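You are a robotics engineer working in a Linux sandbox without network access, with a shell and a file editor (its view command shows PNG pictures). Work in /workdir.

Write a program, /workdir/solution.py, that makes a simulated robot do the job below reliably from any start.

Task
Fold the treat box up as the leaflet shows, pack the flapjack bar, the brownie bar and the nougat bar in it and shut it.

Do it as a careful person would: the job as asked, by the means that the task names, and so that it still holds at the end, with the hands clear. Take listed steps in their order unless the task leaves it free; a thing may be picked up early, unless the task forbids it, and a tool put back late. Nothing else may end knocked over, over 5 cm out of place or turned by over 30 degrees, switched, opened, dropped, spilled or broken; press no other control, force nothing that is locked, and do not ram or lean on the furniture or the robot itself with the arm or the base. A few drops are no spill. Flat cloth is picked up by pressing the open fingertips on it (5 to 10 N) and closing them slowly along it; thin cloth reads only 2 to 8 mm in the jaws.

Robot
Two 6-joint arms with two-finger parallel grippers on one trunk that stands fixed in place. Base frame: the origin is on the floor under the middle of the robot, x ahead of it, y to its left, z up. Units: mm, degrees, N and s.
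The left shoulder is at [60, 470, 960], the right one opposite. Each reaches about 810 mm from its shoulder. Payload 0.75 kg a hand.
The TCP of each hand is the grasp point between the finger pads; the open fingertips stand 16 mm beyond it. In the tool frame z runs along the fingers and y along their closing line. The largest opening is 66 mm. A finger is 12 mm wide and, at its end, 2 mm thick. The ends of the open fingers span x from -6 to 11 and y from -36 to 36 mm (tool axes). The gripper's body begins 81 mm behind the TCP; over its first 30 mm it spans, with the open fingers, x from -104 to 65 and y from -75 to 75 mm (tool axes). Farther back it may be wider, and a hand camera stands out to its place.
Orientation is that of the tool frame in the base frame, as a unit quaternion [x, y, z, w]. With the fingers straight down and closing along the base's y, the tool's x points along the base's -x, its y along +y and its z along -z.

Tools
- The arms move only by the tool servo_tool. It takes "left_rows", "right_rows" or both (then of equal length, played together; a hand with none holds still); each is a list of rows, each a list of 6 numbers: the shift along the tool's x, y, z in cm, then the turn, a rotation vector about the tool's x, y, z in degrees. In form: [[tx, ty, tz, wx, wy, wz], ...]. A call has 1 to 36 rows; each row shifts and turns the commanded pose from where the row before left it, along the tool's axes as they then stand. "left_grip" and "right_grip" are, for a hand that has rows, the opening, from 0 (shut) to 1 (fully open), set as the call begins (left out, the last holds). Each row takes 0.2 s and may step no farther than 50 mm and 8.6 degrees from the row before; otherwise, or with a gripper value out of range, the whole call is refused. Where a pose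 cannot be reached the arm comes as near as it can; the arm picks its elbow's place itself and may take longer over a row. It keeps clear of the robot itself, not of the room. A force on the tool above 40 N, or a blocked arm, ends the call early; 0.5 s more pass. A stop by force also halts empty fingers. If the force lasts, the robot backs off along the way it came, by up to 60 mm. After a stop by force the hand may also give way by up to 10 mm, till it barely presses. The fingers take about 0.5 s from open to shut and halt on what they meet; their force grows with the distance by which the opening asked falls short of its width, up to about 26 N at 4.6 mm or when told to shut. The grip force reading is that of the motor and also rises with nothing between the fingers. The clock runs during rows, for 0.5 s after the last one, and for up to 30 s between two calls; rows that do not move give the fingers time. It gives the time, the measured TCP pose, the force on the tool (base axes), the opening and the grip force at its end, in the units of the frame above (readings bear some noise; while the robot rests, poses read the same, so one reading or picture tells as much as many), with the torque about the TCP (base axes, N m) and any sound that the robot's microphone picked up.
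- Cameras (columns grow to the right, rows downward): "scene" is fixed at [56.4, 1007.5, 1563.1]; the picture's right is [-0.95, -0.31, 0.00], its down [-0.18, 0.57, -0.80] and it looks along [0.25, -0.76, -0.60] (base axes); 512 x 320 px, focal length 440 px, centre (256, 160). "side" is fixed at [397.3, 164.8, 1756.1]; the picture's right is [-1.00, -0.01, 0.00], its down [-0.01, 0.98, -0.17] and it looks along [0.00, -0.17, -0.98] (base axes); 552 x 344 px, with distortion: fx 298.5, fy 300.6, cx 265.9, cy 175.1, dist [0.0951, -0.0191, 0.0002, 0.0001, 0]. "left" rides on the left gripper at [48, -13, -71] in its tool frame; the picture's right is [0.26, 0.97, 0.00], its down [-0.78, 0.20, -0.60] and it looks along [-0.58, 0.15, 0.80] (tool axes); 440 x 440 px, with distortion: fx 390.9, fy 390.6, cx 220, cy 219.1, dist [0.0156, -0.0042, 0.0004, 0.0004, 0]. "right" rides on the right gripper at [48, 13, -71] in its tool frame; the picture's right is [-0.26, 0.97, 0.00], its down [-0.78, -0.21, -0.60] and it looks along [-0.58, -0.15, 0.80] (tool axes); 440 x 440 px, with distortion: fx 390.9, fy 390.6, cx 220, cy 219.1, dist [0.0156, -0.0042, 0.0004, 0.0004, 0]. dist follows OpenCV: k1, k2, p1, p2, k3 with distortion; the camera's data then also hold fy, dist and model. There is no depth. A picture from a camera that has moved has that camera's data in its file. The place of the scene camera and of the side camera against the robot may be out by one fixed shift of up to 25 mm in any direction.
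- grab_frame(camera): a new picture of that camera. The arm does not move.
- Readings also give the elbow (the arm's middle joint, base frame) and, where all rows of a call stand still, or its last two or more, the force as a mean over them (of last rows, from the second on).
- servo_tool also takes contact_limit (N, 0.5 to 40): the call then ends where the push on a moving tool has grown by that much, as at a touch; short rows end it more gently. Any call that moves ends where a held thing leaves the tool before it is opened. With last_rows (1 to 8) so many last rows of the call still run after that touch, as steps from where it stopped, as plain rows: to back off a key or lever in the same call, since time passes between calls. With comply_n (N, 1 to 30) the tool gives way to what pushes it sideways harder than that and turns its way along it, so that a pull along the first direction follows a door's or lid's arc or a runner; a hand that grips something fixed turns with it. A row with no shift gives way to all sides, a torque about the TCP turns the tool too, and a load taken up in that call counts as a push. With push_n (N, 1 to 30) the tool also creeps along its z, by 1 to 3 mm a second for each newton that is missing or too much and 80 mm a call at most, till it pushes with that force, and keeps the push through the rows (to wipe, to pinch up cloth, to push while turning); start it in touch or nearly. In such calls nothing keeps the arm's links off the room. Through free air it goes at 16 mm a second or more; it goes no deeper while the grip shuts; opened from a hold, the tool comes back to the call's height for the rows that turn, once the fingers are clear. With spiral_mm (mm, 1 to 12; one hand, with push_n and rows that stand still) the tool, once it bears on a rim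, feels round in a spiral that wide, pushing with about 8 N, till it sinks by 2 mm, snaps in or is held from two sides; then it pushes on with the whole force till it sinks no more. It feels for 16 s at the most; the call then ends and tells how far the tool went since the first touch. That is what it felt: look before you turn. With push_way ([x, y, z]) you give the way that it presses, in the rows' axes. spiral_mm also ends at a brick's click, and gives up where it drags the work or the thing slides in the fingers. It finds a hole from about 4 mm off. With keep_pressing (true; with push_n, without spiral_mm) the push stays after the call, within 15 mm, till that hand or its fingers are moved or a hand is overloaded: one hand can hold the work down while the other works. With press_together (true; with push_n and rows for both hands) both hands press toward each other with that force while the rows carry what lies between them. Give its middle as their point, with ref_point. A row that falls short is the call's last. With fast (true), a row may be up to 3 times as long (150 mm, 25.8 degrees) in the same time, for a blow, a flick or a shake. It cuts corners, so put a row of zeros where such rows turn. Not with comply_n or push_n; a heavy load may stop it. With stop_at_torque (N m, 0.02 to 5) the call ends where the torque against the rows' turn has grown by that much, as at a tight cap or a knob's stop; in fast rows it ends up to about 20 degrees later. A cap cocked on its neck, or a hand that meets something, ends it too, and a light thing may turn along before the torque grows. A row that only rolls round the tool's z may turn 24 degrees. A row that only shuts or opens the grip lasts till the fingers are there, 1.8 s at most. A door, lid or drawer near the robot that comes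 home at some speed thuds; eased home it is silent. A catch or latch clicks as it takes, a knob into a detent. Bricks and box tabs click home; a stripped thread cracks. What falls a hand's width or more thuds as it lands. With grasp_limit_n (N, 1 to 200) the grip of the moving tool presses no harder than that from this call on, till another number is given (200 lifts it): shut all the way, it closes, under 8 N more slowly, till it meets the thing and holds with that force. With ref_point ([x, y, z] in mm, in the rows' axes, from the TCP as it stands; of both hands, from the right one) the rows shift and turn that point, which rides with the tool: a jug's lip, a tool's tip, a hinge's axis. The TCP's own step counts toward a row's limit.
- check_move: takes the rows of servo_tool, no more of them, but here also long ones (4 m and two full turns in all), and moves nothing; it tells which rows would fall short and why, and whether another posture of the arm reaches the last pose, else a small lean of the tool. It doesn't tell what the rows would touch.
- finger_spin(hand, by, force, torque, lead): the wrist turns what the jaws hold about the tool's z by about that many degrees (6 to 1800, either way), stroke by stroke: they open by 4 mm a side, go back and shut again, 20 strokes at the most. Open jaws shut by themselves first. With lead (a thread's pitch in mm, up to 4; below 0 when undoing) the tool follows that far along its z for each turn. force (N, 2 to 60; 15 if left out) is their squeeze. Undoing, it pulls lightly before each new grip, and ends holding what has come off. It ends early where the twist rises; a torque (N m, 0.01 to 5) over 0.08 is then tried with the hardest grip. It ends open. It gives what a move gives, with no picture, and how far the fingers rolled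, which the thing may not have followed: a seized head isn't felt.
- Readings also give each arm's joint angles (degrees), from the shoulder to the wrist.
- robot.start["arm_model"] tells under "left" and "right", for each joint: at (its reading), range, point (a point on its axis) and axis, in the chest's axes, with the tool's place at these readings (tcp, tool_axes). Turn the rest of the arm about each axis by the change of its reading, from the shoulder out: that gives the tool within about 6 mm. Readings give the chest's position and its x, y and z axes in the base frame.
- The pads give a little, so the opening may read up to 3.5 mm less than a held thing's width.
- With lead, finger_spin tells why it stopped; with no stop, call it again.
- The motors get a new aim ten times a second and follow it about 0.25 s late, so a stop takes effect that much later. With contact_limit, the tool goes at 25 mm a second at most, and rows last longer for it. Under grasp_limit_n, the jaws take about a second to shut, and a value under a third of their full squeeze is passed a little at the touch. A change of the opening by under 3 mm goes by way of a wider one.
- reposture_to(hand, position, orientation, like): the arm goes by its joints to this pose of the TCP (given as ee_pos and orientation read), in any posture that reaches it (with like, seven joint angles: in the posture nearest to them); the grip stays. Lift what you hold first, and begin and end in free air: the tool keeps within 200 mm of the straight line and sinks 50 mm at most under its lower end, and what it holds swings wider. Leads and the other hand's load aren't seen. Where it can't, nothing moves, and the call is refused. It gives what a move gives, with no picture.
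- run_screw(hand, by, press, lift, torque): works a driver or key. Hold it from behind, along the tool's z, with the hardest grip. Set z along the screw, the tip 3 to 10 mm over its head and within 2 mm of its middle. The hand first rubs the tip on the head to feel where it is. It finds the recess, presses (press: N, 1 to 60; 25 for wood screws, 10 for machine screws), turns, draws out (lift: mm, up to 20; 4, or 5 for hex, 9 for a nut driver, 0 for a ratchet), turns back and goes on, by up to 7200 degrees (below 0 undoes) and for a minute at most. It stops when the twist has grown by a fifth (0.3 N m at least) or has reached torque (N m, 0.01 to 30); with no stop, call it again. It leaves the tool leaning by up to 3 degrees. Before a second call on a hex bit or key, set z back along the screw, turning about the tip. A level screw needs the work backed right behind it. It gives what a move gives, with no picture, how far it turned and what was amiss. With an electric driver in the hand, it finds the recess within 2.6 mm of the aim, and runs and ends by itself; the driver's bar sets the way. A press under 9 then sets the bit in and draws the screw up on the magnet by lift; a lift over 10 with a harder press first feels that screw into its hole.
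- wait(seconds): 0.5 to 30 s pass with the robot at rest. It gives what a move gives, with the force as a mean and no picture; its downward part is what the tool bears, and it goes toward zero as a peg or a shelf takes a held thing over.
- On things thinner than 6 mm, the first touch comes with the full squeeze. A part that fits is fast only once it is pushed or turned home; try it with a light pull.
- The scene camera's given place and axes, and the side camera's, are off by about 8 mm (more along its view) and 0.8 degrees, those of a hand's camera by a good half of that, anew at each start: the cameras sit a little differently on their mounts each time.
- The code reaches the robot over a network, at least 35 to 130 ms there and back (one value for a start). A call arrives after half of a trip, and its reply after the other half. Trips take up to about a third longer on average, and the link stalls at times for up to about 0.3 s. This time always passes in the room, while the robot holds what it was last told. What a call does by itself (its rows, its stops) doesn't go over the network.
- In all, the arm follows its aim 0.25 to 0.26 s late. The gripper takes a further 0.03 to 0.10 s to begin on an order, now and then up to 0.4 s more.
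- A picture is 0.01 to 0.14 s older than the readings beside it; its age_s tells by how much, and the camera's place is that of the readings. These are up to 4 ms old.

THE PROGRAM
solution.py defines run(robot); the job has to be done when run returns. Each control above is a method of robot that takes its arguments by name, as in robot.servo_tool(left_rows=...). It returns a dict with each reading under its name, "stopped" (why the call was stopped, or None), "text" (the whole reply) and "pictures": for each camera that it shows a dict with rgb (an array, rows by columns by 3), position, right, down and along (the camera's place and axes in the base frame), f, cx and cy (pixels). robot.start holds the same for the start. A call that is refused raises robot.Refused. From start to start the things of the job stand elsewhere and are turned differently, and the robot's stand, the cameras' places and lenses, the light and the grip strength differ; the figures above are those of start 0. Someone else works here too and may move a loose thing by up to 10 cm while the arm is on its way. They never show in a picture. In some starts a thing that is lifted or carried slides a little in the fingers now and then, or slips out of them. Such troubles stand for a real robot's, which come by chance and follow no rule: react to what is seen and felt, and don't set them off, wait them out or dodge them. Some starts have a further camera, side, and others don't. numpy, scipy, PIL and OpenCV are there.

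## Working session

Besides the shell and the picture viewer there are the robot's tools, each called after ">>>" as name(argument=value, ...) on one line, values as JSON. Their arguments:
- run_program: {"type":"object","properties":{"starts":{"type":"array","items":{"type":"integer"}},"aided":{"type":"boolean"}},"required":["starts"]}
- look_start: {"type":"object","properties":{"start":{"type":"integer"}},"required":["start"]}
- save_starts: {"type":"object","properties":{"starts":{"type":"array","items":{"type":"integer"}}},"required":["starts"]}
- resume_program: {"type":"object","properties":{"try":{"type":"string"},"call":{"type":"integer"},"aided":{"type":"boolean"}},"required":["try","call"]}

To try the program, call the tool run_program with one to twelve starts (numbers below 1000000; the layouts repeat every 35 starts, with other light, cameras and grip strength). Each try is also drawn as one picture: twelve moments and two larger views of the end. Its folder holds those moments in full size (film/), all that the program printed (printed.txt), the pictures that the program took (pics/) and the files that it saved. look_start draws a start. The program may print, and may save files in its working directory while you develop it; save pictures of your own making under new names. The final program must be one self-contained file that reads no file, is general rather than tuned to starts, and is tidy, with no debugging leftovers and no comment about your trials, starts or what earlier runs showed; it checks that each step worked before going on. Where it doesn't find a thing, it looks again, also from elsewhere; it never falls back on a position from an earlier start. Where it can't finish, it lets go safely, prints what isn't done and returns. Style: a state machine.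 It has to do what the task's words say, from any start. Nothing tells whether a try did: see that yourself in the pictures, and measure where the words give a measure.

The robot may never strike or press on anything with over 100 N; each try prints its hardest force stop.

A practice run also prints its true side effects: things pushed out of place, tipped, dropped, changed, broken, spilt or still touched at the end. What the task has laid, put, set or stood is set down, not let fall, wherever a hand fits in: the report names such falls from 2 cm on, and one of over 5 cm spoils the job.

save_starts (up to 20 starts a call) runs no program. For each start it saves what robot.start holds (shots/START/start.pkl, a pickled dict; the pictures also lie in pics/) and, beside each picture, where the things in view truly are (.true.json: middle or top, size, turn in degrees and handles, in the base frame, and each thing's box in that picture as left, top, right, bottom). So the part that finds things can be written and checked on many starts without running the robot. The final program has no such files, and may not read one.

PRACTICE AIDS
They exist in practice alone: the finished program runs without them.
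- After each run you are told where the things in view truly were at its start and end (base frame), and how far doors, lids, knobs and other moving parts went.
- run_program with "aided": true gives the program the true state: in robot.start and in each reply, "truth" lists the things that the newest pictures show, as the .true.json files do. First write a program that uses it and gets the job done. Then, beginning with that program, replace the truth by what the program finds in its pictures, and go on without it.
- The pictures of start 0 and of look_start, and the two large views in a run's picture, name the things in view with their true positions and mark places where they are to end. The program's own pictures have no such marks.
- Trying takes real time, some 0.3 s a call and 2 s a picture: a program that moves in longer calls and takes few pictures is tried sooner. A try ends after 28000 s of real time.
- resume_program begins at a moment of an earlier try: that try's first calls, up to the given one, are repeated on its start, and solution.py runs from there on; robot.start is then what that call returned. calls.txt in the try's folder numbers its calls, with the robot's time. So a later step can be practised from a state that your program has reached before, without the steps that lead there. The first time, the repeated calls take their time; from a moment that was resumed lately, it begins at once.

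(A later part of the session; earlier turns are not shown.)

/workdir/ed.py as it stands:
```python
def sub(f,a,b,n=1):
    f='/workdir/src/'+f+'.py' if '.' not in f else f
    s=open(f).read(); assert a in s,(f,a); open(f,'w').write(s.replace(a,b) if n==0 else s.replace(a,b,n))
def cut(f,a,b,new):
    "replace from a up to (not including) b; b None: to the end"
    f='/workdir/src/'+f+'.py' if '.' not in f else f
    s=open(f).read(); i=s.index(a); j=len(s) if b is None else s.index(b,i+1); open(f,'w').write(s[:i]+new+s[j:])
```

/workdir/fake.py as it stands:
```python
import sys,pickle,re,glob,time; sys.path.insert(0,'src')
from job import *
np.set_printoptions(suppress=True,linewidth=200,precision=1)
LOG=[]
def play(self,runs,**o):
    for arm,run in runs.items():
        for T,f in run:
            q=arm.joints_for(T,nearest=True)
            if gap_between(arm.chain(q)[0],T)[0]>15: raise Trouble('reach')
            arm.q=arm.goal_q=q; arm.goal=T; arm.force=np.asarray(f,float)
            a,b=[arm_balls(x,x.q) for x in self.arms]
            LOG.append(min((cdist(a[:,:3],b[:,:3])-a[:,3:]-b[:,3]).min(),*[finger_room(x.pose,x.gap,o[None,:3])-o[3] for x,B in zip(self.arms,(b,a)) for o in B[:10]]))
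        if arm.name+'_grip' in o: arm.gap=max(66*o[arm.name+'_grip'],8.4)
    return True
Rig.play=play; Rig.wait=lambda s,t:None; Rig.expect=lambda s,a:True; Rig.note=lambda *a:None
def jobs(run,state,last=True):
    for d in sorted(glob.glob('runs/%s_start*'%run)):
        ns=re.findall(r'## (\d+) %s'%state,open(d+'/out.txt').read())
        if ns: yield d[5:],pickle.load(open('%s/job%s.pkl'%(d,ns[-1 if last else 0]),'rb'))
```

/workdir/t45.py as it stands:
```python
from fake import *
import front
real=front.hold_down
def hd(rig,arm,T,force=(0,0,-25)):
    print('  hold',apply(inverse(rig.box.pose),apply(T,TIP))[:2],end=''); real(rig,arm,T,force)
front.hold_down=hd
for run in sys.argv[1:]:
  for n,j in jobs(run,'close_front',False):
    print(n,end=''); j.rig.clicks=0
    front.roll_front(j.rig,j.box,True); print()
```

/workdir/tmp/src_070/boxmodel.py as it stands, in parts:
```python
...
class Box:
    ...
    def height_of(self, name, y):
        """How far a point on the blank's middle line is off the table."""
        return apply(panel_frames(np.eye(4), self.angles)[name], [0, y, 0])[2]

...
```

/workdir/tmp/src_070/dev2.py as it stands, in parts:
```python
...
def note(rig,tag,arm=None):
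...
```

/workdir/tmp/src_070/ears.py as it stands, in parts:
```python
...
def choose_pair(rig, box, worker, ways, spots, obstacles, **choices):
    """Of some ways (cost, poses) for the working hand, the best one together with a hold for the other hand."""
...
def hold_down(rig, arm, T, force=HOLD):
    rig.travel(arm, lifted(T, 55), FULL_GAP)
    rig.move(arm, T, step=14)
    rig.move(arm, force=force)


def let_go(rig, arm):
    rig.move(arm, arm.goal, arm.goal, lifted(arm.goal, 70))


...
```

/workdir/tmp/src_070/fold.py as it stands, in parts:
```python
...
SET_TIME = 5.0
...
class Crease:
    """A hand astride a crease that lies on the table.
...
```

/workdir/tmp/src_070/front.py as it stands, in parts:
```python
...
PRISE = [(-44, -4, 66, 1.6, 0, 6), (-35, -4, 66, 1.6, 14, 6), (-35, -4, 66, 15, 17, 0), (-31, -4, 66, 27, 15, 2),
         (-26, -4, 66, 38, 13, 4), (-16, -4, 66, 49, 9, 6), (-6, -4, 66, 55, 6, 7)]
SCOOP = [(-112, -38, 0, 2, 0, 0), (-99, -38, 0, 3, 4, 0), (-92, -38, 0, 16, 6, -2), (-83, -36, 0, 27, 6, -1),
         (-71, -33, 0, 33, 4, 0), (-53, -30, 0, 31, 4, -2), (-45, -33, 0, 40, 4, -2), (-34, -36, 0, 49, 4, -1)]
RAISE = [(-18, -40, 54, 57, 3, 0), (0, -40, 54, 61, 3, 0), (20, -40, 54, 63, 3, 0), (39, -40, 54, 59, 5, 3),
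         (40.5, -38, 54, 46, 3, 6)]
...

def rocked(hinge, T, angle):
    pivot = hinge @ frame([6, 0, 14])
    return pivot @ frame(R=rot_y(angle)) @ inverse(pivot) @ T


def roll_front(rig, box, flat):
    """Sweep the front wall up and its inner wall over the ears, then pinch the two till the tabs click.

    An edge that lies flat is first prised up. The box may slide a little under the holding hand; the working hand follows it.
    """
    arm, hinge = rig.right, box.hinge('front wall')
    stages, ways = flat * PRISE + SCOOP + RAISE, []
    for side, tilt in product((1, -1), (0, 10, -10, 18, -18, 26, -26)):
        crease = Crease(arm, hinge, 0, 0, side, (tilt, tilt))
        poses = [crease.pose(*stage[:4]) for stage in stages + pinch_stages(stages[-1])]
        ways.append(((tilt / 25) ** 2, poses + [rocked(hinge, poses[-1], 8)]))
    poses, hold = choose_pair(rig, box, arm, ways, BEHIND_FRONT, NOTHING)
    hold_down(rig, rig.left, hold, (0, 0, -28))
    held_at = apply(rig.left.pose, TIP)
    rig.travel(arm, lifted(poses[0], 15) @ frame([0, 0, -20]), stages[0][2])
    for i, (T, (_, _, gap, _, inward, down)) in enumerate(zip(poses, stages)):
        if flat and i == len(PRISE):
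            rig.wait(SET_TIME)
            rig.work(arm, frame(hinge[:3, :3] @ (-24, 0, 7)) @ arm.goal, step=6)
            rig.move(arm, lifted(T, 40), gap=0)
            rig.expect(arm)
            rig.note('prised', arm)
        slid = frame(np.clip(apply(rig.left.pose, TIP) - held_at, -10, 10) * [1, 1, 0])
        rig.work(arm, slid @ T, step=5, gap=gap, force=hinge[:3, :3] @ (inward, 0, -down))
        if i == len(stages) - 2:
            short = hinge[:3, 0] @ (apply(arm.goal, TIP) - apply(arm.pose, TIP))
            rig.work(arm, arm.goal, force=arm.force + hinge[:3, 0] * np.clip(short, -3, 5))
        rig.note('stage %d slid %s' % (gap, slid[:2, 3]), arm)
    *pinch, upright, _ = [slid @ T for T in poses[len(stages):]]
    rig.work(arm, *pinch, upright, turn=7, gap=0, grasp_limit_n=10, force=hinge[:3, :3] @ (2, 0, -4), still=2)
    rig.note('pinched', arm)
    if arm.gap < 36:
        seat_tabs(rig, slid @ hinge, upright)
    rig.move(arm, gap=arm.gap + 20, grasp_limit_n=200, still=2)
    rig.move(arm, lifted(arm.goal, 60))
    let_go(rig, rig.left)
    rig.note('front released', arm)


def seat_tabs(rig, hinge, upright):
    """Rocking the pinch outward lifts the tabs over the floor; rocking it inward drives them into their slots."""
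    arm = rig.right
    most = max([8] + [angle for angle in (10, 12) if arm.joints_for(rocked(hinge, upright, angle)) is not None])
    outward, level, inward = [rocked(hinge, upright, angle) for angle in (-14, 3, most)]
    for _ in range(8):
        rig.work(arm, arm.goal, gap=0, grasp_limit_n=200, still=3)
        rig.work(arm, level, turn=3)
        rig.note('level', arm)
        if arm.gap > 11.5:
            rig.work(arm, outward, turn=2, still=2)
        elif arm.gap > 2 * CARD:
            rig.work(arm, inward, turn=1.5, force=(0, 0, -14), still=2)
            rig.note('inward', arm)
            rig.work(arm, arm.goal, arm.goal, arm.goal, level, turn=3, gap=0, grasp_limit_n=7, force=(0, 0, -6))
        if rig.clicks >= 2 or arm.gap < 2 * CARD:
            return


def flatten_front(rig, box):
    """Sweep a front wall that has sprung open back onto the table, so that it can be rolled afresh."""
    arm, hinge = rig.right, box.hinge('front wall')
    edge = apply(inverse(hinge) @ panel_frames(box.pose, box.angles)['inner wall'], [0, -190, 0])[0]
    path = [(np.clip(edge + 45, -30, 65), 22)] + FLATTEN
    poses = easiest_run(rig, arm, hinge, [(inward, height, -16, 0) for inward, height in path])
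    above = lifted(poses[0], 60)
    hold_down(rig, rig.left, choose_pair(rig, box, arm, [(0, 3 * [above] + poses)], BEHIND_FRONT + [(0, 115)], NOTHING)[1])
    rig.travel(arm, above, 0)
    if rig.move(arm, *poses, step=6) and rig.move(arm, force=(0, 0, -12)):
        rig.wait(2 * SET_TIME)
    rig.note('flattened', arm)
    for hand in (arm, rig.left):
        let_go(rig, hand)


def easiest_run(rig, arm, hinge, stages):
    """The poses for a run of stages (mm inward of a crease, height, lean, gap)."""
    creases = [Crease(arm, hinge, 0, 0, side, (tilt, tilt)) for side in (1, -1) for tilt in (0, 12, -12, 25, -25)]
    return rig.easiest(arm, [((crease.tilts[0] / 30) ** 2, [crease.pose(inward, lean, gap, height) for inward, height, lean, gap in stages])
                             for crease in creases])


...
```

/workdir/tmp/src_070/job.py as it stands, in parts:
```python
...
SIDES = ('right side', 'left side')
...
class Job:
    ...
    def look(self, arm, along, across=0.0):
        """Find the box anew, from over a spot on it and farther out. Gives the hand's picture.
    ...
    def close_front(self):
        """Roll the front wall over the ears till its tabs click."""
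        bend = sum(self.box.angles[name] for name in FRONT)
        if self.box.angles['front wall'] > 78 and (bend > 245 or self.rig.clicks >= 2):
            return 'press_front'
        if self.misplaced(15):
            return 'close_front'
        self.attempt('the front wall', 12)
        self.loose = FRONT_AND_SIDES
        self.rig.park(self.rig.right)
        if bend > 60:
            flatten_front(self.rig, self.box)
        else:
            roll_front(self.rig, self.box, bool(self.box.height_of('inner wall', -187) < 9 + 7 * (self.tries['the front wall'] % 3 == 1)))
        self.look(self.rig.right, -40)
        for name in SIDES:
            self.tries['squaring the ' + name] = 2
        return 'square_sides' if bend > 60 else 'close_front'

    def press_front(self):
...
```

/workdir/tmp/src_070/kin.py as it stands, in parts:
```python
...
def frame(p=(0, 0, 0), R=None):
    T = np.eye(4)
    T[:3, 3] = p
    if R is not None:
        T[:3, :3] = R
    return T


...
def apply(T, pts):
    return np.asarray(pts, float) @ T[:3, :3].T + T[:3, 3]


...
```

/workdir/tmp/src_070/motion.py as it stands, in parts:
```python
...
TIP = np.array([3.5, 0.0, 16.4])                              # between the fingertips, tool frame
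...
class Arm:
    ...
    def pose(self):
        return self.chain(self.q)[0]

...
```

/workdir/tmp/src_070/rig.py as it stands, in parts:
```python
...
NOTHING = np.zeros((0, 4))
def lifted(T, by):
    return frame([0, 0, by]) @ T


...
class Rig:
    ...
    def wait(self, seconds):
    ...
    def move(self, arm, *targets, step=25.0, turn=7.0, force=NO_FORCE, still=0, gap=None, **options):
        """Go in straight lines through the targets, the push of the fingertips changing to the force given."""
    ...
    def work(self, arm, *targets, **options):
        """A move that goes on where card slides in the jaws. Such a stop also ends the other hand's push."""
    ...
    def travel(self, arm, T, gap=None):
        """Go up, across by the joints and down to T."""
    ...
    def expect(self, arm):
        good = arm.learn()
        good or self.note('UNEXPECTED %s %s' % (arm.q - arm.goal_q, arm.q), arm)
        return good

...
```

```bash
cd /workdir && cat > e.py <<'E'
from ed import *
cut('front','RAISE = [','def rocked','''BEHIND = [(-62, -40, 38, 57, 0, 0), (-45, -40, 38, 57, 0, 0), (-30, -40, 38, 58, 0, 0)]
RAISE = [(-16, -40, 38, 59, 1, 0), (-4, -40, 38, 61, 2, 0), (7, -40, 38, 61, 3, 1), (17, -40, 38, 59, 4, 2), (25, -40, 38, 55, 4, 5)]
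BEND = [(27, -38, 38, 49, 3, 8), (28, -36, 38, 43, 3, 9), (29, -31, 38, 35, 3, 9), (29, -23, 34, 26, 2, 8), (25, -12, 28, 18, 2, 6)]
PINCH = (10, 0, 12, 12)


''')
cut('front','def roll_front','def seat_tabs','''def roll_front(rig, box, flat):
    """Sweep the front wall up and its inner wall over the ears, then pinch the two till the tabs click.

    An edge that lies flat is first prised up. The box may slide a little under the holding hand; the working hand follows it.
    """
    arm, hinge = rig.right, box.hinge('front wall')
    stages, ways = (flat * PRISE + SCOOP if box.angles['front wall'] < 32 else BEHIND) + RAISE + BEND, []
    for side, tilt in product((1, -1), (0, 10, -10, 18, -18, 26, -26)):
        crease = Crease(arm, hinge, 0, 0, side, (tilt, tilt))
        poses = [crease.pose(*stage[:4]) for stage in stages + [PINCH]]
        ways.append(((tilt / 25) ** 2, poses + [rocked(hinge, poses[-1], 8)]))
    poses, hold = choose_pair(rig, box, arm, ways, [(x, y) for y in (35, 50, 62) for x in (0, -30, 30)], NOTHING)
    hold_down(rig, rig.left, hold, (0, 0, -28))
    held_at = apply(rig.left.pose, TIP)
    rig.travel(arm, lifted(poses[0], 15) @ frame([0, 0, -20]), stages[0][2])
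    for T, stage in zip(poses, stages):
        if flat and stage == SCOOP[0]:
            rig.wait(SET_TIME)
            rig.work(arm, frame(hinge[:3, :3] @ (-24, 0, 7)) @ arm.goal, step=6)
            rig.move(arm, lifted(T, 40), gap=0)
            rig.expect(arm)
            rig.note('prised', arm)
        slid = frame(np.clip(apply(rig.left.pose, TIP) - held_at, -10, 10) * [1, 1, 0])
        rig.work(arm, slid @ T, step=5, gap=stage[2], force=hinge[:3, :3] @ (stage[4], 0, -stage[5]))
        if stage in RAISE + BEND:
            arm.trim = np.clip(arm.trim + 0.6 * (apply(arm.goal, TIP) - apply(arm.pose, TIP)), -8, 8)
        rig.note('stage %d %d %s' % (stage[0], stage[3], arm.trim[1:]), arm)
    arm.trim, upright = np.zeros(3), slid @ poses[-2]
    rig.work(arm, upright, turn=4, gap=0, grasp_limit_n=10, force=hinge[:3, :3] @ (2, 0, -4), still=2)
    rig.note('pinched', arm)
    if arm.gap < 36:
        seat_tabs(rig, slid @ hinge, upright)
    rig.move(arm, gap=arm.gap + 20, grasp_limit_n=200, still=2)
    rig.move(arm, lifted(arm.goal, 60))
    let_go(rig, rig.left)
    rig.note('front released', arm)


''')
cut('front','def flatten_front','def easiest_run','')
sub('job','''        if bend > 60:
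            flatten_front(self.rig, self.box)
        else:
            roll_front(self.rig, self.box, bool(self.box.height_of('inner wall', -187) < 9 + 7 * (self.tries['the front wall'] % 3 == 1)))
        self.look(self.rig.right, -40)
        for name in SIDES:
            self.tries['squaring the ' + name] = 2
        return 'square_sides' if bend > 60 else 'close_front'
''','''        roll_front(self.rig, self.box, bool(self.box.height_of('inner wall', -187) < 9 + 7 * (self.tries['the front wall'] % 3 == 1)))
        self.look(self.rig.right, -40)
        return 'close_front'
''')
E
PYTHONPATH=. python3 e.py; python3 t45.py 068 | head -3
cat > f.sh <<'E'
#!/bin/bash
# f.sh RUN : compact front log
grep -E "stage -?[0-9]+ [0-9]+ \[|pinched|level|inward|released|!!|LOOK|CRASH|Error|TROUBLE|UNEXP" runs/$1/out.txt | awk '/ F=-?[0-9]|!!|CRASH|Error|TROUB/' | grep -vE "${2:-stage -(44|35|31|26|16 49|6|112|99|92|83|71|53|45|62) }" | sed -E 's/  */ /g; s/\[ /[/g; s/ \[[0-9]+, -?[0-9]+\] -?[0-9]+//; s/; the commanded pose.*//; s/ F \[[-0-9 ]*\]//; s/stage //; s/ L=[0-9]+ R=[0-9]+//; s/e \[[-0-9.]+ /e [/; s/LF=//; s/RF=//; s/ [TI]=/\//g' | cut -c1-110
E
chmod +x f.sh
./go.sh "resume=('068_start67',444),until=('press_front',)" "
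import front
real=front.seat_tabs; count=[0]
def spoil(rig,hinge,upright):
    count[0]+=1
    if count[0]>2: return real(rig,hinge,upright)
    arm=rig.right
    for _ in range(3*(count[0]-1)):
        rig.work(arm, arm.goal, gap=0, grasp_limit_n=200, still=3)
        if arm.gap<12: return
        rig.work(arm, rocked(hinge,upright,-14), turn=2, still=2)
front.seat_tabs=spoil
"
```

```text
068_start22  hold [ 0. 35.]
068_start35  hold [ 0. 35.]
068_start37  hold [-0. 35.]
```

>>> resume_program(try="068_start67", call=444, aided=true)

```text
start 67: the program ran to its end; ended at 2005 s after 582 calls; force stops 12, the hardest at 40 N; side effects: none; picture: runs/071_start67/film.png
truly, at the start (base frame, mm): treat box middle [386.0, 168.0, 741.0], turned 3.0 degrees; flapjack bar middle [358.0, -123.0, 750.0], turned 159.0 degrees; treat box inside top [386.0, 170.0, 743.0], turned 3.0 degrees; brownie bar middle [534.0, -185.0, 750.0], turned 59.0 degrees; nougat bar middle [524.0, -75.0, 749.0], turned -160.0 degrees; treat box inner wall middle [394.0, 4.0, 741.0], turned to -0.0 degrees (shut 90.0, open 0.0); treat box wall top middle [393.0, 30.0, 741.0], turned to -0.0 degrees (shut 90.0, open 0.0); treat box left front ear middle [271.0, 50.0, 741.0], turned to -0.0 degrees (shut 90.0, open 0.0); treat box front wall middle [391.0, 58.0, 741.0], turned to -0.0 degrees (shut 90.0, open 0.0); treat box left side middle [266.0, 162.0, 741.0], turned to 0.0 degrees (shut 90.0, open 0.0); treat box left back ear middle [260.0, 273.0, 741.0], turned to 0.0 degrees (shut 90.0, open 0.0); treat box back wall middle [381.0, 279.0, 741.0], turned to -0.0 degrees (shut 90.0, open 0.0); treat box right front ear middle [512.0, 62.0, 741.0],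 turned to -0.0 degrees (shut 90.0, open 0.0); treat box right side middle [507.0, 174.0, 741.0], turned to 0.0 degrees (shut 90.0, open 0.0); treat box right back ear middle [501.0, 284.0, 741.0], turned to 0.0 degrees (shut 90.0, open 0.0); treat box left lid wing middle [265.0, 382.0, 741.0], turned to 0.0 degrees (shut 90.0, open 0.0)
truly, at the end (base frame, mm): treat box middle [399.0, 67.0, 742.0], turned -3.0 degrees; flapjack bar middle [317.0, -177.0, 750.0], turned 165.0 degrees; treat box inside top [399.0, 69.0, 743.0], turned -3.0 degrees; brownie bar middle [534.0, -185.0, 750.0], turned 59.0 degrees; nougat bar middle [643.0, -177.0, 749.0], turned -136.0 degrees; treat box lid flap middle [416.0, 384.0, 742.0], turned to 0.3 degrees (shut 90.0, open 0.0); treat box right lid wing middle [522.0, 280.0, 742.0], turned to 0.3 degrees (shut 90.0, open 0.0); treat box lid middle [411.0, 283.0, 741.0], turned to 0.0 degrees (shut 90.0, open 0.0); thumb screw middle [465.0, 565.0, 763.0], turned 90.0 degrees; thumb screw middle [525.0, 565.0, 763.0], turned 90.0 degrees; treat box right back ear middle [479.0, 148.0, 771.0], turned to 86.3 degrees (shut 90.0, open 0.0); treat box left lid wing middle [301.0, 292.0, 742.0], turned to 0.4 degrees (shut 90.0, open 0.0); treat box back wall middle [405.0, 178.0, 742.0], turned to -0.0 degrees (shut 90.0, open 0.0); box leaflet middle [740.0, 184.0, 873.0], turned -88.0 degrees; treat box left back ear middle [321.0, 156.0, 775.0], turned to 86.4 degrees (shut 90.0, open 0.0); parts pad middle [465.0, 640.0, 750.0], turned -90.0 degrees
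truly, parts that move: treat box inner wall turns from 90 (shut) to 0 (open) degrees: -0 at the start, -0 to 107.9 on the way, 62.8 at the end; treat box wall top turns from 90 (shut) to 0 (open) degrees: -0 at the start, -0 to 97.4 on the way, 56.4 at the end; treat box left front ear turns from 90 (shut) to 0 (open) degrees: -0 at the start, -12.9 to 147.7 on the way, 84.5 at the end; treat box front wall turns from 90 (shut) to 0 (open) degrees: -0 at the start, -0.1 to 91.1 on the way, 17.1 at the end; treat box left side turns from 90 (shut) to 0 (open) degrees: 0 at the start, 0 to 141.5 on the way, 63.5 at the end; treat box left back ear turns from 90 (shut) to 0 (open) degrees: 0 at the start, -12.9 to 150.4 on the way, 86.4 at the end; treat box back wall turns from 90 (shut) to 0 (open) degrees: -0 at the start, -0.5 to 0.4 on the way, -0 at the end; treat box right front ear turns from 90 (shut) to 0 (open) degrees: -0 at the start, -10.4 to 153.1 on the way, 89.4 at the end
Giving up on the front wall. Not done: close front, press front, fold lid edges, fold back, pack bars, shut box.
```

```bash
cd /workdir; ./f.sh $(ls runs | tail -1) | head -90
```

```text
466 -34 49 [0. 0.] e [-0.2 1.9] g 0.0/23 86 89 F=32/70/9
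467 -16 59 [-0.2 -2. ] e [0.3 3.4] g 37.9/0 86 89 F=50/67/7
468 -4 61 [0.3 -2.4] e [-0.8 0.5] g 37.9/0 86 89 F=57/72/8
469 7 61 [0.3 -2.5] e [-0.1 0.3] g 37.9/0 86 89 F=67/72/8
470 17 59 [-0.1 -3.1] e [0.8 0.9] g 38.2/0 91 89 F=78/70/8
471 25 55 [-0.3 -4.1] e [0.3 1.8] g 38.9/3 100 99 F=85/69/8
472 27 49 [-1.1 -5.1] e [1.2 1.7] g 39.6/5 105 104 F=88/76/10
473 28 43 [-2.2 -3.7] e [1.8 -2.4] g 38.6/3 103 103 F=89/85/22
474 29 35 [-3.7 -6.5] e [2.6 4.6] g 39.1/4 103 103 F=89/85/23
 !! 475 ['stopped in row 2 (right hand): the held thing left the tool
477 29 26 [-0.1 1.6] e [0.2 -2.7] g 34.3/1 90 90 F=88/96/41
 !! 478 ['stopped in row 2 (right hand): the held thing left the tool
480 25 18 [-1. 0.4] e [1.6 -0.7] g 28.3/2 90 90 F=88/97/50
481 pinched e [5.8 1. ] g 21.6/8 90 90 F=89/97/61
484 front released e [-0.5 -3.3] g 41.5/0 86 88 F=50/56/30
488 LOOK [389 71 0] [0.2 -0.5 0.1] L=80/81 R=81/83 LB=88/82 F=50/57/56/-6/30/87 0.85
497 -30 58 [0. 0.] e [1. -0.2] g 37.7/0 86 88 F=50/56/30
498 -16 59 [-1.3 -0.2] e [2.2 0.3] g 37.7/0 86 88 F=50/56/30
499 -4 61 [-2.2 -0.7] e [1.5 0.8] g 37.4/0 86 88 F=57/56/30
500 7 61 [-2.5 -0.7] e [0.4 0.1] g 37.7/0 86 88 F=64/60/30
501 17 59 [-2.8 -0.4] e [0.6 -0.5] g 37.9/1 87 88 F=75/59/30
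502 25 55 [-3.1 0. ] e [0.5 -0.7] g 38.4/2 99 97 F=85/57/30
503 27 49 [-3.6 0.1] e [0.9 -0.2] g 38.4/4 103 101 F=88/59/37
504 28 43 [-4.9 -1.8] e [2.1 3.2] g 38.9/4 107 104 F=91/59/38
505 29 35 [-6.7 -6.9] e [3.1 8.6] g 38.9/5 106 103 F=91/54/49
 !! 506 ['stopped in row 2 (right hand): the held thing left the tool
508 29 26 [0.5 0.5] e [-0.8 -0.8] g 34.1/2 89 89 F=87/87/50
509 25 18 [0.6 0.4] e [-0.1 0.2] g 31.2/1 90 90 F=88/89/57
510 pinched e [3.9 2.3] g 20.4/8 90 90 F=89/93/67
519 front released e [-4.3 1.3] g 32.9/0 86 86 F=52/53/60
524 LOOK [387 74 0] [0.3 -0.1 -0. ] L=84/84 R=84/85 LB=88/82 F=52/51/53/47/60/67 0.88
548 -30 58 [0. 0.] e [-1.3 0.2] g 37.9/0 85 86 F=51/53/60
549 -16 59 [-0.6 -0.2] e [1. 0.4] g 37.9/0 85 86 F=51/53/60
550 -4 61 [-1. -0.5] e [0.7 0.5] g 37.9/0 85 86 F=51/53/60
551 7 61 [-3. -4.4] e [3.4 6.4] g 37.7/0 89 92 F=70/49/57
552 17 59 [-8. -8.] e [8.9 12. ] g 37.0/0 93 105 F=89/46/55
553 25 55 [-8. -8.] e [3.2 15.7] g 37.2/0 96 107 F=91/45/55
 !! 554 ['stopped in row 2 (right hand): the force on the tool passed its limit at 40 N (the readings are from
554 27 49 [0. 0.] e [0. 0.] g 39.6/0 95 94 F=90/45/55
 !! 555 ['stopped in row 6 (right hand): the force on the tool passed its limit at 40 N (the readings are from
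555 28 43 [0. 0.] e [0. 0.] g 38.4/0 95 95 F=90/45/55
556 29 35 [-6.2 -8. ] e [10.3 31.3] g 36.7/0 96 96 F=91/45/55
557 29 26 [-8. -8.] e [9.5 34.2] g 32.4/0 96 96 F=91/45/55
558 25 18 [-8. -8.] e [5.9 34.4] g 27.8/0 88 88 F=83/46/55
559 pinched e [15.8 34.5] g 17.0/8 93 93 F=90/40/73
561 level e [13.7 33.9] g 11.3/33 92 92 F=91/34/98
562 inward e [11.5 32.9] g 10.8/33 89 89 F=88/41/103
565 level e [10.6 33.5] g 8.4/30 89 89 F=88/57/95
566 inward e [10.7 32.9] g 7.9/29 90 90 F=89/64/100
569 level e [10.5 33.7] g 7.2/33 90 90 F=89/64/98
570 inward e [10.7 33.1] g 7.2/33 90 90 F=89/72/101
573 level e [10.3 33.6] g 7.2/33 90 90 F=89/67/96
574 inward e [11.1 33.1] g 7.2/33 90 90 F=89/73/99
577 level e [10.3 33.5] g 7.2/33 90 90 F=89/68/95
578 inward e [10.8 33.1] g 7.2/33 90 90 F=89/74/97
581 level e [10.4 33.9] g 7.2/33 90 90 F=88/69/93
582 inward e [10.7 32.9] g 7.2/33 90 90 F=89/74/96
585 level e [10.7 34.1] g 7.2/34 90 90 F=88/70/94
586 inward e [10.9 33. ] g 7.2/33 90 90 F=89/74/96
589 level e [10.4 33.9] g 7.2/33 90 90 F=89/68/95
590 inward e [10.8 33. ] g 7.2/34 90 90 F=89/74/97
594 front released e [-2.7 -5.3] g 28.6/0 85 86 F=53/54/60
600 LOOK [403 74 0] [0.4 -0.5 0. ] L=85/85 R=84/86 LB=87/81 F=53/53/54/41/60/73 0.89
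609 -30 58 [0. 0.] e [-0.6 0.5] g 37.7/0 85 86 F=53/54/60
610 -16 59 [-0.6 -0.5] e [1. 0.8] g 37.7/0 85 86 F=53/54/60
611 -4 61 [-2. -1.6] e [2.4 1.9] g 37.7/0 85 86 F=53/54/60
612 7 61 [-2.7 -4.5] e [1.1 4.8] g 37.4/0 88 89 F=65/51/58
613 17 59 [-6.9 -8. ] e [7.1 11.7] g 36.7/0 89 101 F=86/47/56
614 25 55 [-8. -8.] e [3.5 15.9] g 36.7/0 96 97 F=91/46/56
 !! 615 ['stopped in row 2 (right hand): the force on the tool passed its limit at 40 N (the readings are from
615 27 49 [0. 0.] e [0. 0.] g 39.6/0 94 94 F=90/46/56
616 28 43 [-3. -8.] e [4.9 25.8] g 36.5/0 96 96 F=91/46/56
 !! 617 ['stopped in row 2 (right hand): the force on the tool passed its limit at 40 N (the readings are from
617 29 35 [0. 0.] e [0. 0.] g 37.0/0 95 95 F=90/46/56
618 29 26 [-6.2 -8. ] e [10.3 33.9] g 33.1/0 96 96 F=91/46/56
619 25 18 [-8. -8.] e [9. 34.9] g 27.4/0 89 89 F=85/46/56
620 pinched e [13.1 34.1] g 16.6/9 90 90 F=87/42/77
622 level e [12.1 34. ] g 10.8/33 90 90 F=89/35/99
623 inward e [11.1 33.2] g 10.6/33 89 89 F=88/40/103
626 level e [10.2 33.8] g 8.4/33 89 89 F=88/55/97
627 inward e [10.4 33. ] g 7.7/34 90 90 F=89/60/102
630 level e [10.2 33.8] g 7.2/33 90 90 F=89/65/98
631 inward e [10.8 33.2] g 7.0/33 90 90 F=89/71/100
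634 level e [10. 33.6] g 7.2/33 90 90 F=89/68/96
635 inward e [10.6 33.3] g 7.0/33 90 90 F=89/73/98
638 level e [10. 33.9] g 7.2/33 90 90 F=89/70/94
639 inward e [10.5 33.3] g 7.2/32 90 90 F=89/74/96
642 level e [9.8 33.5] g 7.2/33 90 90 F=89/70/94
643 inward e [10.4 33.4] g 7.0/33 90 90 F=89/75/96
646 level e [9.7 33.5] g 7.2/33 90 90 F=89/71/93
```

```bash
cd /workdir && cat > e.py <<'E'
from ed import *
cut('front','BEHIND = [','BEND =','''BEHIND = [(-62, -50, 48, 57, 0, 0), (-45, -50, 48, 57, 0, 0), (-30, -50, 48, 58, 0, 0)]
RAISE = [(-16, -50, 48, 59, 1, 0), (-4, -50, 48, 60, 2, 0), (7, -50, 47, 60, 3, 1), (17, -49, 45, 58, 4, 2), (25, -46, 42, 55, 4, 5)]
''')
sub('front','BEND = [(27, -38, 38, 49, 3, 8)','BEND = [(27, -41, 39, 49, 3, 8)')
E
PYTHONPATH=. python3 e.py; python3 t45.py 068 | tr '\n' ' '; sed -i "s/until=('press_front',))/until=('press_front',),prep=lambda j:j.tries.update({'the front wall':8}))/" solution.py
```

```text
068_start22  hold [ 0. 35.] 068_start35  hold [ 0. 35.] 068_start37  hold [-0. 35.] 068_start39  hold [ 0. 35.] 068_start40  hold [ 0. 35.] 068_start45  hold [-0. 35.] 068_start46  hold [-0. 35.] 068_start47  hold [ 0. 35.] 068_start49  hold [ 0. 35.] 068_start63  hold [ 0. 35.] 068_start66  hold [ 0. 35.] 068_start67  hold [ 0. 35.] 
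```

>>> resume_program(try="068_start67", call=444, aided=true)

```text
start 67: the program ran to its end; ended at 1101 s after 117 calls; force stops 1, the hardest at 40 N; side effects: none; picture: runs/072_start67/film.png
truly, at the start (base frame, mm): treat box middle [386.0, 168.0, 741.0], turned 3.0 degrees; flapjack bar middle [358.0, -123.0, 750.0], turned 159.0 degrees; treat box inside top [386.0, 170.0, 743.0], turned 3.0 degrees; brownie bar middle [534.0, -185.0, 750.0], turned 59.0 degrees; nougat bar middle [524.0, -75.0, 749.0], turned -160.0 degrees; treat box inner wall middle [394.0, 4.0, 741.0], turned to -0.0 degrees (shut 90.0, open 0.0); treat box wall top middle [393.0, 30.0, 741.0], turned to -0.0 degrees (shut 90.0, open 0.0); treat box left front ear middle [271.0, 50.0, 741.0], turned to -0.0 degrees (shut 90.0, open 0.0); treat box front wall middle [391.0, 58.0, 741.0], turned to -0.0 degrees (shut 90.0, open 0.0); treat box left side middle [266.0, 162.0, 741.0], turned to 0.0 degrees (shut 90.0, open 0.0); treat box left back ear middle [260.0, 273.0, 741.0], turned to 0.0 degrees (shut 90.0, open 0.0); treat box back wall middle [381.0, 279.0, 741.0], turned to -0.0 degrees (shut 90.0, open 0.0); treat box right front ear middle [512.0, 62.0, 741.0], turned to -0.0 degrees (shut 90.0, open 0.0); treat box right side middle [507.0, 174.0, 741.0], turned to 0.0 degrees (shut 90.0, open 0.0); treat box right back ear middle [501.0, 284.0, 741.0], turned to 0.0 degrees (shut 90.0, open 0.0); treat box left lid wing middle [265.0, 382.0, 741.0], turned to 0.0 degrees (shut 90.0, open 0.0)
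truly, at the end (base frame, mm): treat box middle [394.0, 65.0, 742.0], turned -1.0 degrees; flapjack bar middle [317.0, -177.0, 750.0], turned 165.0 degrees; treat box inside top [394.0, 67.0, 743.0], turned -1.0 degrees; brownie bar middle [534.0, -185.0, 750.0], turned 59.0 degrees; nougat bar middle [643.0, -177.0, 749.0], turned -136.0 degrees; treat box wall top middle [393.0, -18.0, 790.0], turned to 80.3 degrees (shut 90.0, open 0.0); treat box inner wall middle [393.0, -14.0, 767.0], turned to 98.8 degrees (shut 90.0, open 0.0); treat box front wall middle [393.0, -22.0, 766.0], turned to 89.5 degrees (shut 90.0, open 0.0); treat box left front ear middle [325.0, -17.0, 766.0], turned to 89.6 degrees (shut 90.0, open 0.0); treat box right front ear middle [460.0, -19.0, 766.0], turned to 89.6 degrees (shut 90.0, open 0.0); treat box left side middle [297.0, 67.0, 766.0], turned to 88.8 degrees (shut 90.0, open 0.0); treat box right side middle [491.0, 64.0, 766.0], turned to 88.8 degrees (shut 90.0, open 0.0); treat box left back ear middle [325.0, 151.0, 766.0], turned to 87.2 degrees (shut 90.0, open 0.0); treat box right back ear middle [465.0, 149.0, 766.0], turned to 87.1 degrees (shut 90.0, open 0.0); treat box lid flap middle [399.0, 383.0, 742.0], turned to 0.2 degrees (shut 90.0, open 0.0); treat box right lid wing middle [508.0, 283.0, 742.0], turned to 0.2 degrees (shut 90.0, open 0.0)
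truly, parts that move: treat box inner wall turns from 90 (shut) to 0 (open) degrees: -0 at the start, -0 to 109.7 on the way, 98.8 at the end; treat box wall top turns from 90 (shut) to 0 (open) degrees: -0 at the start, -0 to 97.5 on the way, 80.3 at the end; treat box left front ear turns from 90 (shut) to 0 (open) degrees: -0 at the start, -0 to 112.5 on the way, 89.6 at the end; treat box front wall turns from 90 (shut) to 0 (open) degrees: -0 at the start, -0 to 91.4 on the way, 89.5 at the end; treat box left side turns from 90 (shut) to 0 (open) degrees: 0 at the start, 0 to 91.6 on the way, 88.8 at the end; treat box left back ear turns from 90 (shut) to 0 (open) degrees: 0 at the start, 0 to 87.6 on the way, 87.2 at the end; treat box back wall turns from 90 (shut) to 0 (open) degrees: -0 at the start, -0 to 0.4 on the way, -0 at the end; treat box right front ear turns from 90 (shut) to 0 (open) degrees: -0 at the start, -0 to 110.7 on the way, 89.6 at the end
```

```bash
cd /workdir; ./f.sh $(ls runs | tail -1) | head -75
```

```text
466 -34 49 [0. 0.] e [-0.5 1.5] g 0.0/23 86 89 F=32/69/8
467 -16 59 [-0.7 -2. ] e [1.1 3.3] g 47.8/0 86 89 F=47/71/8
468 -4 60 [-0.9 -2.9] e [0.3 1.5] g 47.8/0 86 89 F=55/75/8
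469 7 60 [-0.7 -2.6] e [-0.3 -0.4] g 47.8/0 86 89 F=63/78/8
470 17 58 [-1.2 -2.6] e [0.9 -0.1] g 44.9/1 93 91 F=73/78/8
471 25 55 [-0.3 -2.5] e [-1.6 -0.2] g 43.0/4 102 100 F=79/78/9
472 27 49 [-0.6 -3.1] e [0.5 1. ] g 40.8/6 111 110 F=87/79/9
 !! 473 ['stopped in row 1 (right hand): the held thing left the tool
475 28 43 [-1. -0.9] e [1.7 1.5] g 38.6/2 112 110 F=91/88/8
476 29 35 [-1.6 -5.8] e [1. 8.1] g 38.4/1 112 110 F=91/87/9
 !! 477 ['stopped in row 2 (right hand): the force on the tool passed its limit at 40 N (the readings are from
477 29 26 [0. 0.] e [0. 0.] g 30.0/18 112 111 F=91/87/11
 !! 478 ['stopped in row 5 (right hand): the held thing left the tool
 !! 479 ['stopped in row 2 (right hand): the held thing left the tool
480 25 18 [-0. -1.4] e [0.1 2.4] g 28.6/3 90 90 F=88/97/47
481 pinched e [4.1 2.4] g 20.9/8 90 90 F=89/98/61
484 front released e [-0.1 -1.1] g 40.8/0 86 89 F=51/55/29
488 LOOK [393 63 0] [0.1 -0.3 -0.1] L=81/81 R=81/82 LB=87/82 F=51/52/55/43/29/42 0.85
497 -30 58 [0. 0.] e [0.1 -1. ] g 48.0/0 86 89 F=51/55/29
498 -16 59 [-0.7 0.2] e [1.1 -0.3] g 48.0/0 86 89 F=51/55/29
499 -4 60 [-1.5 -0.4] e [1.4 1. ] g 48.0/0 86 89 F=60/56/29
500 7 60 [-2.1 -0.9] e [1. 0.8] g 46.8/0 86 89 F=66/59/30
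501 17 58 [-2.6 -0.5] e [0.9 -0.6] g 44.9/0 89 89 F=72/63/31
502 25 55 [-1.8 0.7] e [-1.4 -2. ] g 42.7/2 101 99 F=81/62/32
 !! 503 ['stopped in row 1 (right hand): the held thing left the tool
 !! 505 ['stopped in row 2 (right hand): the held thing left the tool
507 27 49 [1.7 0.3] e [-2.8 -0.5] g 39.1/1 91 92 F=80/66/37
508 28 43 [2.2 4.3] e [-0.9 -6.8] g 39.1/1 89 89 F=83/78/44
509 29 35 [2. 6.8] e [0.4 -4.1] g 38.9/1 89 89 F=85/83/45
510 29 26 [1.9 8. ] e [0.1 -2. ] g 32.4/2 89 89 F=87/88/51
511 25 18 [1.1 8. ] e [1.3 -1. ] g 28.6/1 90 90 F=88/96/52
512 pinched e [6. 0.7] g 21.6/9 90 90 F=89/97/62
521 front released e [-2.4 -4.1] g 32.9/0 85 86 F=52/53/59
526 LOOK [392 66 0] [0.3 0.1 -0. ] L=83/84 R=83/84 LB=87/82 F=52/51/53/43/59/69 0.88
535 -30 58 [0. 0.] e [-1.1 -0.3] g 48.0/0 85 86 F=52/53/59
536 -16 59 [-0.6 -0.3] e [1.1 0.5] g 48.0/0 85 86 F=52/53/59
537 -4 60 [-1.9 -0.8] e [2. 0.8] g 48.0/0 85 86 F=52/53/59
538 7 60 [-2. -0.3] e [0.3 -0.8] g 47.0/0 86 86 F=52/53/59
539 17 58 [-0.8 1.6] e [-2.1 -3.3] g 45.1/0 89 89 F=63/50/57
540 25 55 [0.6 4.9] e [-2.4 -5.5] g 42.2/1 92 94 F=78/47/61
 !! 541 ['stopped in row 1 (right hand): the held thing left the tool
543 27 49 [2.1 2.3] e [-3.5 -3.8] g 38.6/1 89 92 F=79/50/64
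 !! 544 ['stopped in row 1 (right hand): the held thing left the tool
546 28 43 [0.7 6.2] e [-1.1 -10.3] g 38.4/1 89 89 F=82/58/72
547 29 35 [0.9 8. ] e [-0.3 -4.8] g 38.4/0 89 89 F=83/60/72
548 29 26 [1.5 8. ] e [-1.1 -4. ] g 34.3/0 89 89 F=86/64/78
549 25 18 [2. 8.] e [-0.9 -3.2] g 26.4/2 89 89 F=88/70/84
550 pinched e [1.2 -2.6] g 15.4/4 90 90 F=89/72/99
552 level e [-1.6 -3. ] g 8.4/33 90 90 F=90/73/107
 !! 553 ['heard: click, click']
553 inward e [-3. -4.1] g 12.0/33 90 90 F=91/80/100
557 front released e [-1.1 -3. ] g 29.3/0 90 90 F=90/80/99
561 LOOK [392 68 0] [0.4 -0.8 0. ] L=89/89 R=89/90 LB=87/82 F=90/89/80/85/99/1 0.85
```

```bash
cd /workdir && cat > e.py <<'E'
from ed import *
cut('front','RAISE = [','PINCH =','''RAISE = [(-16, -50, 48, 59, 1, 0), (-4, -50, 48, 60, 2, 0), (6, -50, 44, 59, 3, 1), (14, -48, 40, 56, 3, 3), (19, -45, 35, 51, 3, 5)]
BEND = [(20, -43, 35, 45, 2, 7), (22, -40, 35, 39, 2, 7), (26, -33, 35, 33, 3, 7), (28, -24, 35, 26, 2, 6), (25, -12, 28, 18, 2, 5)]
''')
E
PYTHONPATH=. python3 e.py; sed -i 's/stage -(44|35|31|26|16 49|6|112|99|92|83|71|53|45|62) /stage -/' f.sh
```

```text
(no output)
```

>>> resume_program(try="068_start67", call=444, aided=true)

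```text
start 67: the program ran to its end; ended at 1156 s after 145 calls; force stops 1, the hardest at 40 N; side effects: none; picture: runs/073_start67/film.png
truly, at the start (base frame, mm): treat box middle [386.0, 168.0, 741.0], turned 3.0 degrees; flapjack bar middle [358.0, -123.0, 750.0], turned 159.0 degrees; treat box inside top [386.0, 170.0, 743.0], turned 3.0 degrees; brownie bar middle [534.0, -185.0, 750.0], turned 59.0 degrees; nougat bar middle [524.0, -75.0, 749.0], turned -160.0 degrees; treat box inner wall middle [394.0, 4.0, 741.0], turned to -0.0 degrees (shut 90.0, open 0.0); treat box wall top middle [393.0, 30.0, 741.0], turned to -0.0 degrees (shut 90.0, open 0.0); treat box left front ear middle [271.0, 50.0, 741.0], turned to -0.0 degrees (shut 90.0, open 0.0); treat box front wall middle [391.0, 58.0, 741.0], turned to -0.0 degrees (shut 90.0, open 0.0); treat box left side middle [266.0, 162.0, 741.0], turned to 0.0 degrees (shut 90.0, open 0.0); treat box left back ear middle [260.0, 273.0, 741.0], turned to 0.0 degrees (shut 90.0, open 0.0); treat box back wall middle [381.0, 279.0, 741.0], turned to -0.0 degrees (shut 90.0, open 0.0); treat box right front ear middle [512.0, 62.0, 741.0], turned to -0.0 degrees (shut 90.0, open 0.0); treat box right side middle [507.0, 174.0, 741.0], turned to 0.0 degrees (shut 90.0, open 0.0); treat box right back ear middle [501.0, 284.0, 741.0], turned to 0.0 degrees (shut 90.0, open 0.0); treat box left lid wing middle [265.0, 382.0, 741.0], turned to 0.0 degrees (shut 90.0, open 0.0)
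truly, at the end (base frame, mm): treat box middle [392.0, 67.0, 741.0], turned 0.0 degrees; flapjack bar middle [317.0, -177.0, 750.0], turned 165.0 degrees; treat box inside top [392.0, 69.0, 743.0], turned 0.0 degrees; brownie bar middle [534.0, -185.0, 750.0], turned 59.0 degrees; nougat bar middle [643.0, -177.0, 749.0], turned -136.0 degrees; treat box wall top middle [392.0, -16.0, 790.0], turned to 80.5 degrees (shut 90.0, open 0.0); treat box inner wall middle [392.0, -12.0, 767.0], turned to 98.6 degrees (shut 90.0, open 0.0); treat box front wall middle [392.0, -19.0, 766.0], turned to 89.5 degrees (shut 90.0, open 0.0); treat box left front ear middle [325.0, -16.0, 766.0], turned to 89.6 degrees (shut 90.0, open 0.0); treat box right front ear middle [460.0, -16.0, 766.0], turned to 89.6 degrees (shut 90.0, open 0.0); treat box left side middle [295.0, 67.0, 766.0], turned to 88.9 degrees (shut 90.0, open 0.0); treat box right side middle [489.0, 68.0, 766.0], turned to 88.9 degrees (shut 90.0, open 0.0); treat box left back ear middle [321.0, 151.0, 766.0], turned to 87.1 degrees (shut 90.0, open 0.0); treat box right back ear middle [461.0, 152.0, 766.0], turned to 87.0 degrees (shut 90.0, open 0.0); treat box right lid wing middle [501.0, 288.0, 742.0], turned to 0.2 degrees (shut 90.0, open 0.0); treat box lid flap middle [390.0, 385.0, 742.0], turned to 1.2 degrees (shut 90.0, open 0.0)
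truly, parts that move: treat box inner wall turns from 90 (shut) to 0 (open) degrees: -0 at the start, -0 to 120.4 on the way, 98.6 at the end; treat box wall top turns from 90 (shut) to 0 (open) degrees: -0 at the start, -0 to 97.4 on the way, 80.5 at the end; treat box left front ear turns from 90 (shut) to 0 (open) degrees: -0 at the start, -0 to 121.8 on the way, 89.6 at the end; treat box front wall turns from 90 (shut) to 0 (open) degrees: -0 at the start, -0 to 91 on the way, 89.5 at the end; treat box left side turns from 90 (shut) to 0 (open) degrees: 0 at the start, 0 to 91.7 on the way, 88.9 at the end; treat box left back ear turns from 90 (shut) to 0 (open) degrees: 0 at the start, 0 to 87.6 on the way, 87.1 at the end; treat box back wall turns from 90 (shut) to 0 (open) degrees: -0 at the start, -1.4 to 13 on the way, 0 at the end; treat box right front ear turns from 90 (shut) to 0 (open) degrees: -0 at the start, -0 to 120 on the way, 89.6 at the end
```

```bash
cd /workdir; ./f.sh $(ls runs | tail -1) | head -75
```

```text
469 6 59 [-0.9 -2.3] e [-0.8 -0.3] g 43.7/0 86 89 F=60/81/9
470 14 56 [-0.5 -2. ] e [-0.7 -0.5] g 40.6/3 94 93 F=66/85/9
471 19 51 [0.4 -1.8] e [-1.6 -0.3] g 36.2/6 108 106 F=77/86/8
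472 20 45 [-0.3 -4. ] e [1.1 3.6] g 36.5/9 114 113 F=82/86/8
473 22 39 [-2. -7.4] e [2.8 5.7] g 35.5/6 122 120 F=88/89/8
474 26 33 [-4.5 -8. ] e [4.2 9.9] g 38.9/19 122 119 F=90/88/8
475 28 26 [-6.5 -8. ] e [3.4 17.6] g 36.0/4 122 120 F=90/87/8
476 25 18 [-8. -8.] e [4.5 25.2] g 32.9/15 121 120 F=90/87/9
 !! 477 ['stopped in row 3 (right hand): the force on the tool passed its limit at 40 N (the readings are from
477 pinched e [0. 0.] g 43.0/0 118 110 F=90/86/8
480 front released e [-2.8 -2.4] g 63.6/0 86 90 F=51/50/1
485 LOOK [391 70 0] [0.3 -0.1 0. ] L=80/81 R=81/82 LB=88/82 F=51/51/50/43/1/9 0.89
497 6 59 [-1.3 -2.7] e [0.2 0.6] g 43.7/0 87 89 F=79/61/2
498 14 56 [-2.5 -2.4] e [2. -0.5] g 39.8/1 95 95 F=82/74/6
499 19 51 [-3. -3.4] e [0.9 1.7] g 35.5/2 102 101 F=85/76/7
500 20 45 [-3.8 -4.3] e [1.4 1.4] g 35.8/3 104 104 F=86/88/7
501 22 39 [-5.1 -6.9] e [2.1 4.3] g 35.8/3 107 107 F=89/92/8
502 26 33 [-6.1 -8. ] e [1.6 9. ] g 36.5/10 106 107 F=89/91/10
 !! 503 ['stopped in row 2 (right hand): the held thing left the tool
505 28 26 [-2.2 -0.3] e [3.7 0.4] g 32.9/5 90 90 F=88/96/37
 !! 506 ['stopped in row 2 (right hand): the held thing left the tool
 !! 507 ['stopped in row 3 (right hand): the held thing left the tool
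507 25 18 [0. 0.] e [0. 0.] g 31.4/1 90 90 F=88/96/44
508 pinched e [5.1 1.5] g 21.6/9 90 90 F=89/97/61
511 front released e [2.2 -2.4] g 43.2/9 tilt6 89 89 F=83/64/66
517 LOOK [392 61 0] [0.2 -0.6 0. ] L=81/81 R=81/82 F=51/56/56/17/39/75 0.88
529 6 59 [-2.4 -1.8] e [0.5 -0.1] g 43.9/0 86 88 F=58/59/39
530 14 56 [-1.7 -1. ] e [-1.2 -1.4] g 40.6/2 93 90 F=65/61/41
 !! 531 ['stopped in row 2 (right hand): the held thing left the tool
533 19 51 [0.6 -0.6] e [-1. 1. ] g 35.5/1 94 94 F=77/56/44
534 20 45 [0.6 -0.2] e [-0. -0.6] g 35.8/2 97 97 F=80/66/48
535 22 39 [1.5 -0.2] e [-1.4 -0. ] g 35.8/2 92 93 F=81/69/56
536 26 33 [0.9 1.5] e [0.9 -2.8] g 35.5/1 89 89 F=85/73/61
537 28 26 [0.5 3.1] e [0.7 -2.7] g 35.3/1 89 89 F=86/79/61
538 25 18 [0.2 5.2] e [0.5 -3.5] g 26.9/2 90 90 F=88/84/68
539 pinched e [5.2 -1.2] g 20.2/8 90 90 F=89/88/74
548 front released e [-3.2 -2.8] g 33.1/0 86 86 F=52/54/58
553 LOOK [390 65 0] [0.3 0. -0. ] L=83/83 R=83/84 86/92 F=52/52/54/43/58/69 0.88
565 6 59 [-2.1 0.1] e [0. -0.8] g 44.2/0 86 86 F=53/53/58
566 14 56 [-1.8 2.4] e [-0.5 -3.8] g 41.3/7 94 96 F=64/48/60
 !! 567 ['stopped in row 2 (right hand): the held thing left the tool
569 19 51 [1.1 0.9] e [-1.8 -1.4] g 34.8/2 98 100 F=75/48/61
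570 20 45 [0.7 0.3] e [0.7 0.9] g 36.5/5 106 109 F=82/49/61
571 22 39 [0.2 -1.5] e [0.8 3. ] g 36.0/4 103 109 F=85/52/63
572 26 33 [-0.8 -4.9] e [1.7 5.7] g 36.2/5 94 109 F=90/48/69
573 28 26 [-2.8 -8. ] e [3.3 9.5] g 36.7/11 94 108 F=91/48/70
574 25 18 [-5.1 -8. ] e [3.7 15.9] g 31.7/19 94 106 F=91/42/80
575 pinched e [11.8 21.3] g 32.2/10 94 105 F=91/44/80
577 level e [4.5 19.7] g 18.0/25 91 92 F=91/36/112
580 level e [0.7 17.5] g 8.4/33 90 90 F=90/77/104
 !! 581 ['heard: click, click']
581 inward e [-0.3 16.5] g 10.1/33 90 90 F=90/80/100
585 front released e [-2.5 -2.9] g 29.3/0 90 90 F=90/80/99
589 LOOK [390 70 0] [1. -0.7 0.1] L=89/89 R=89/90 F=90/88/80/88/99/0 0.87
```

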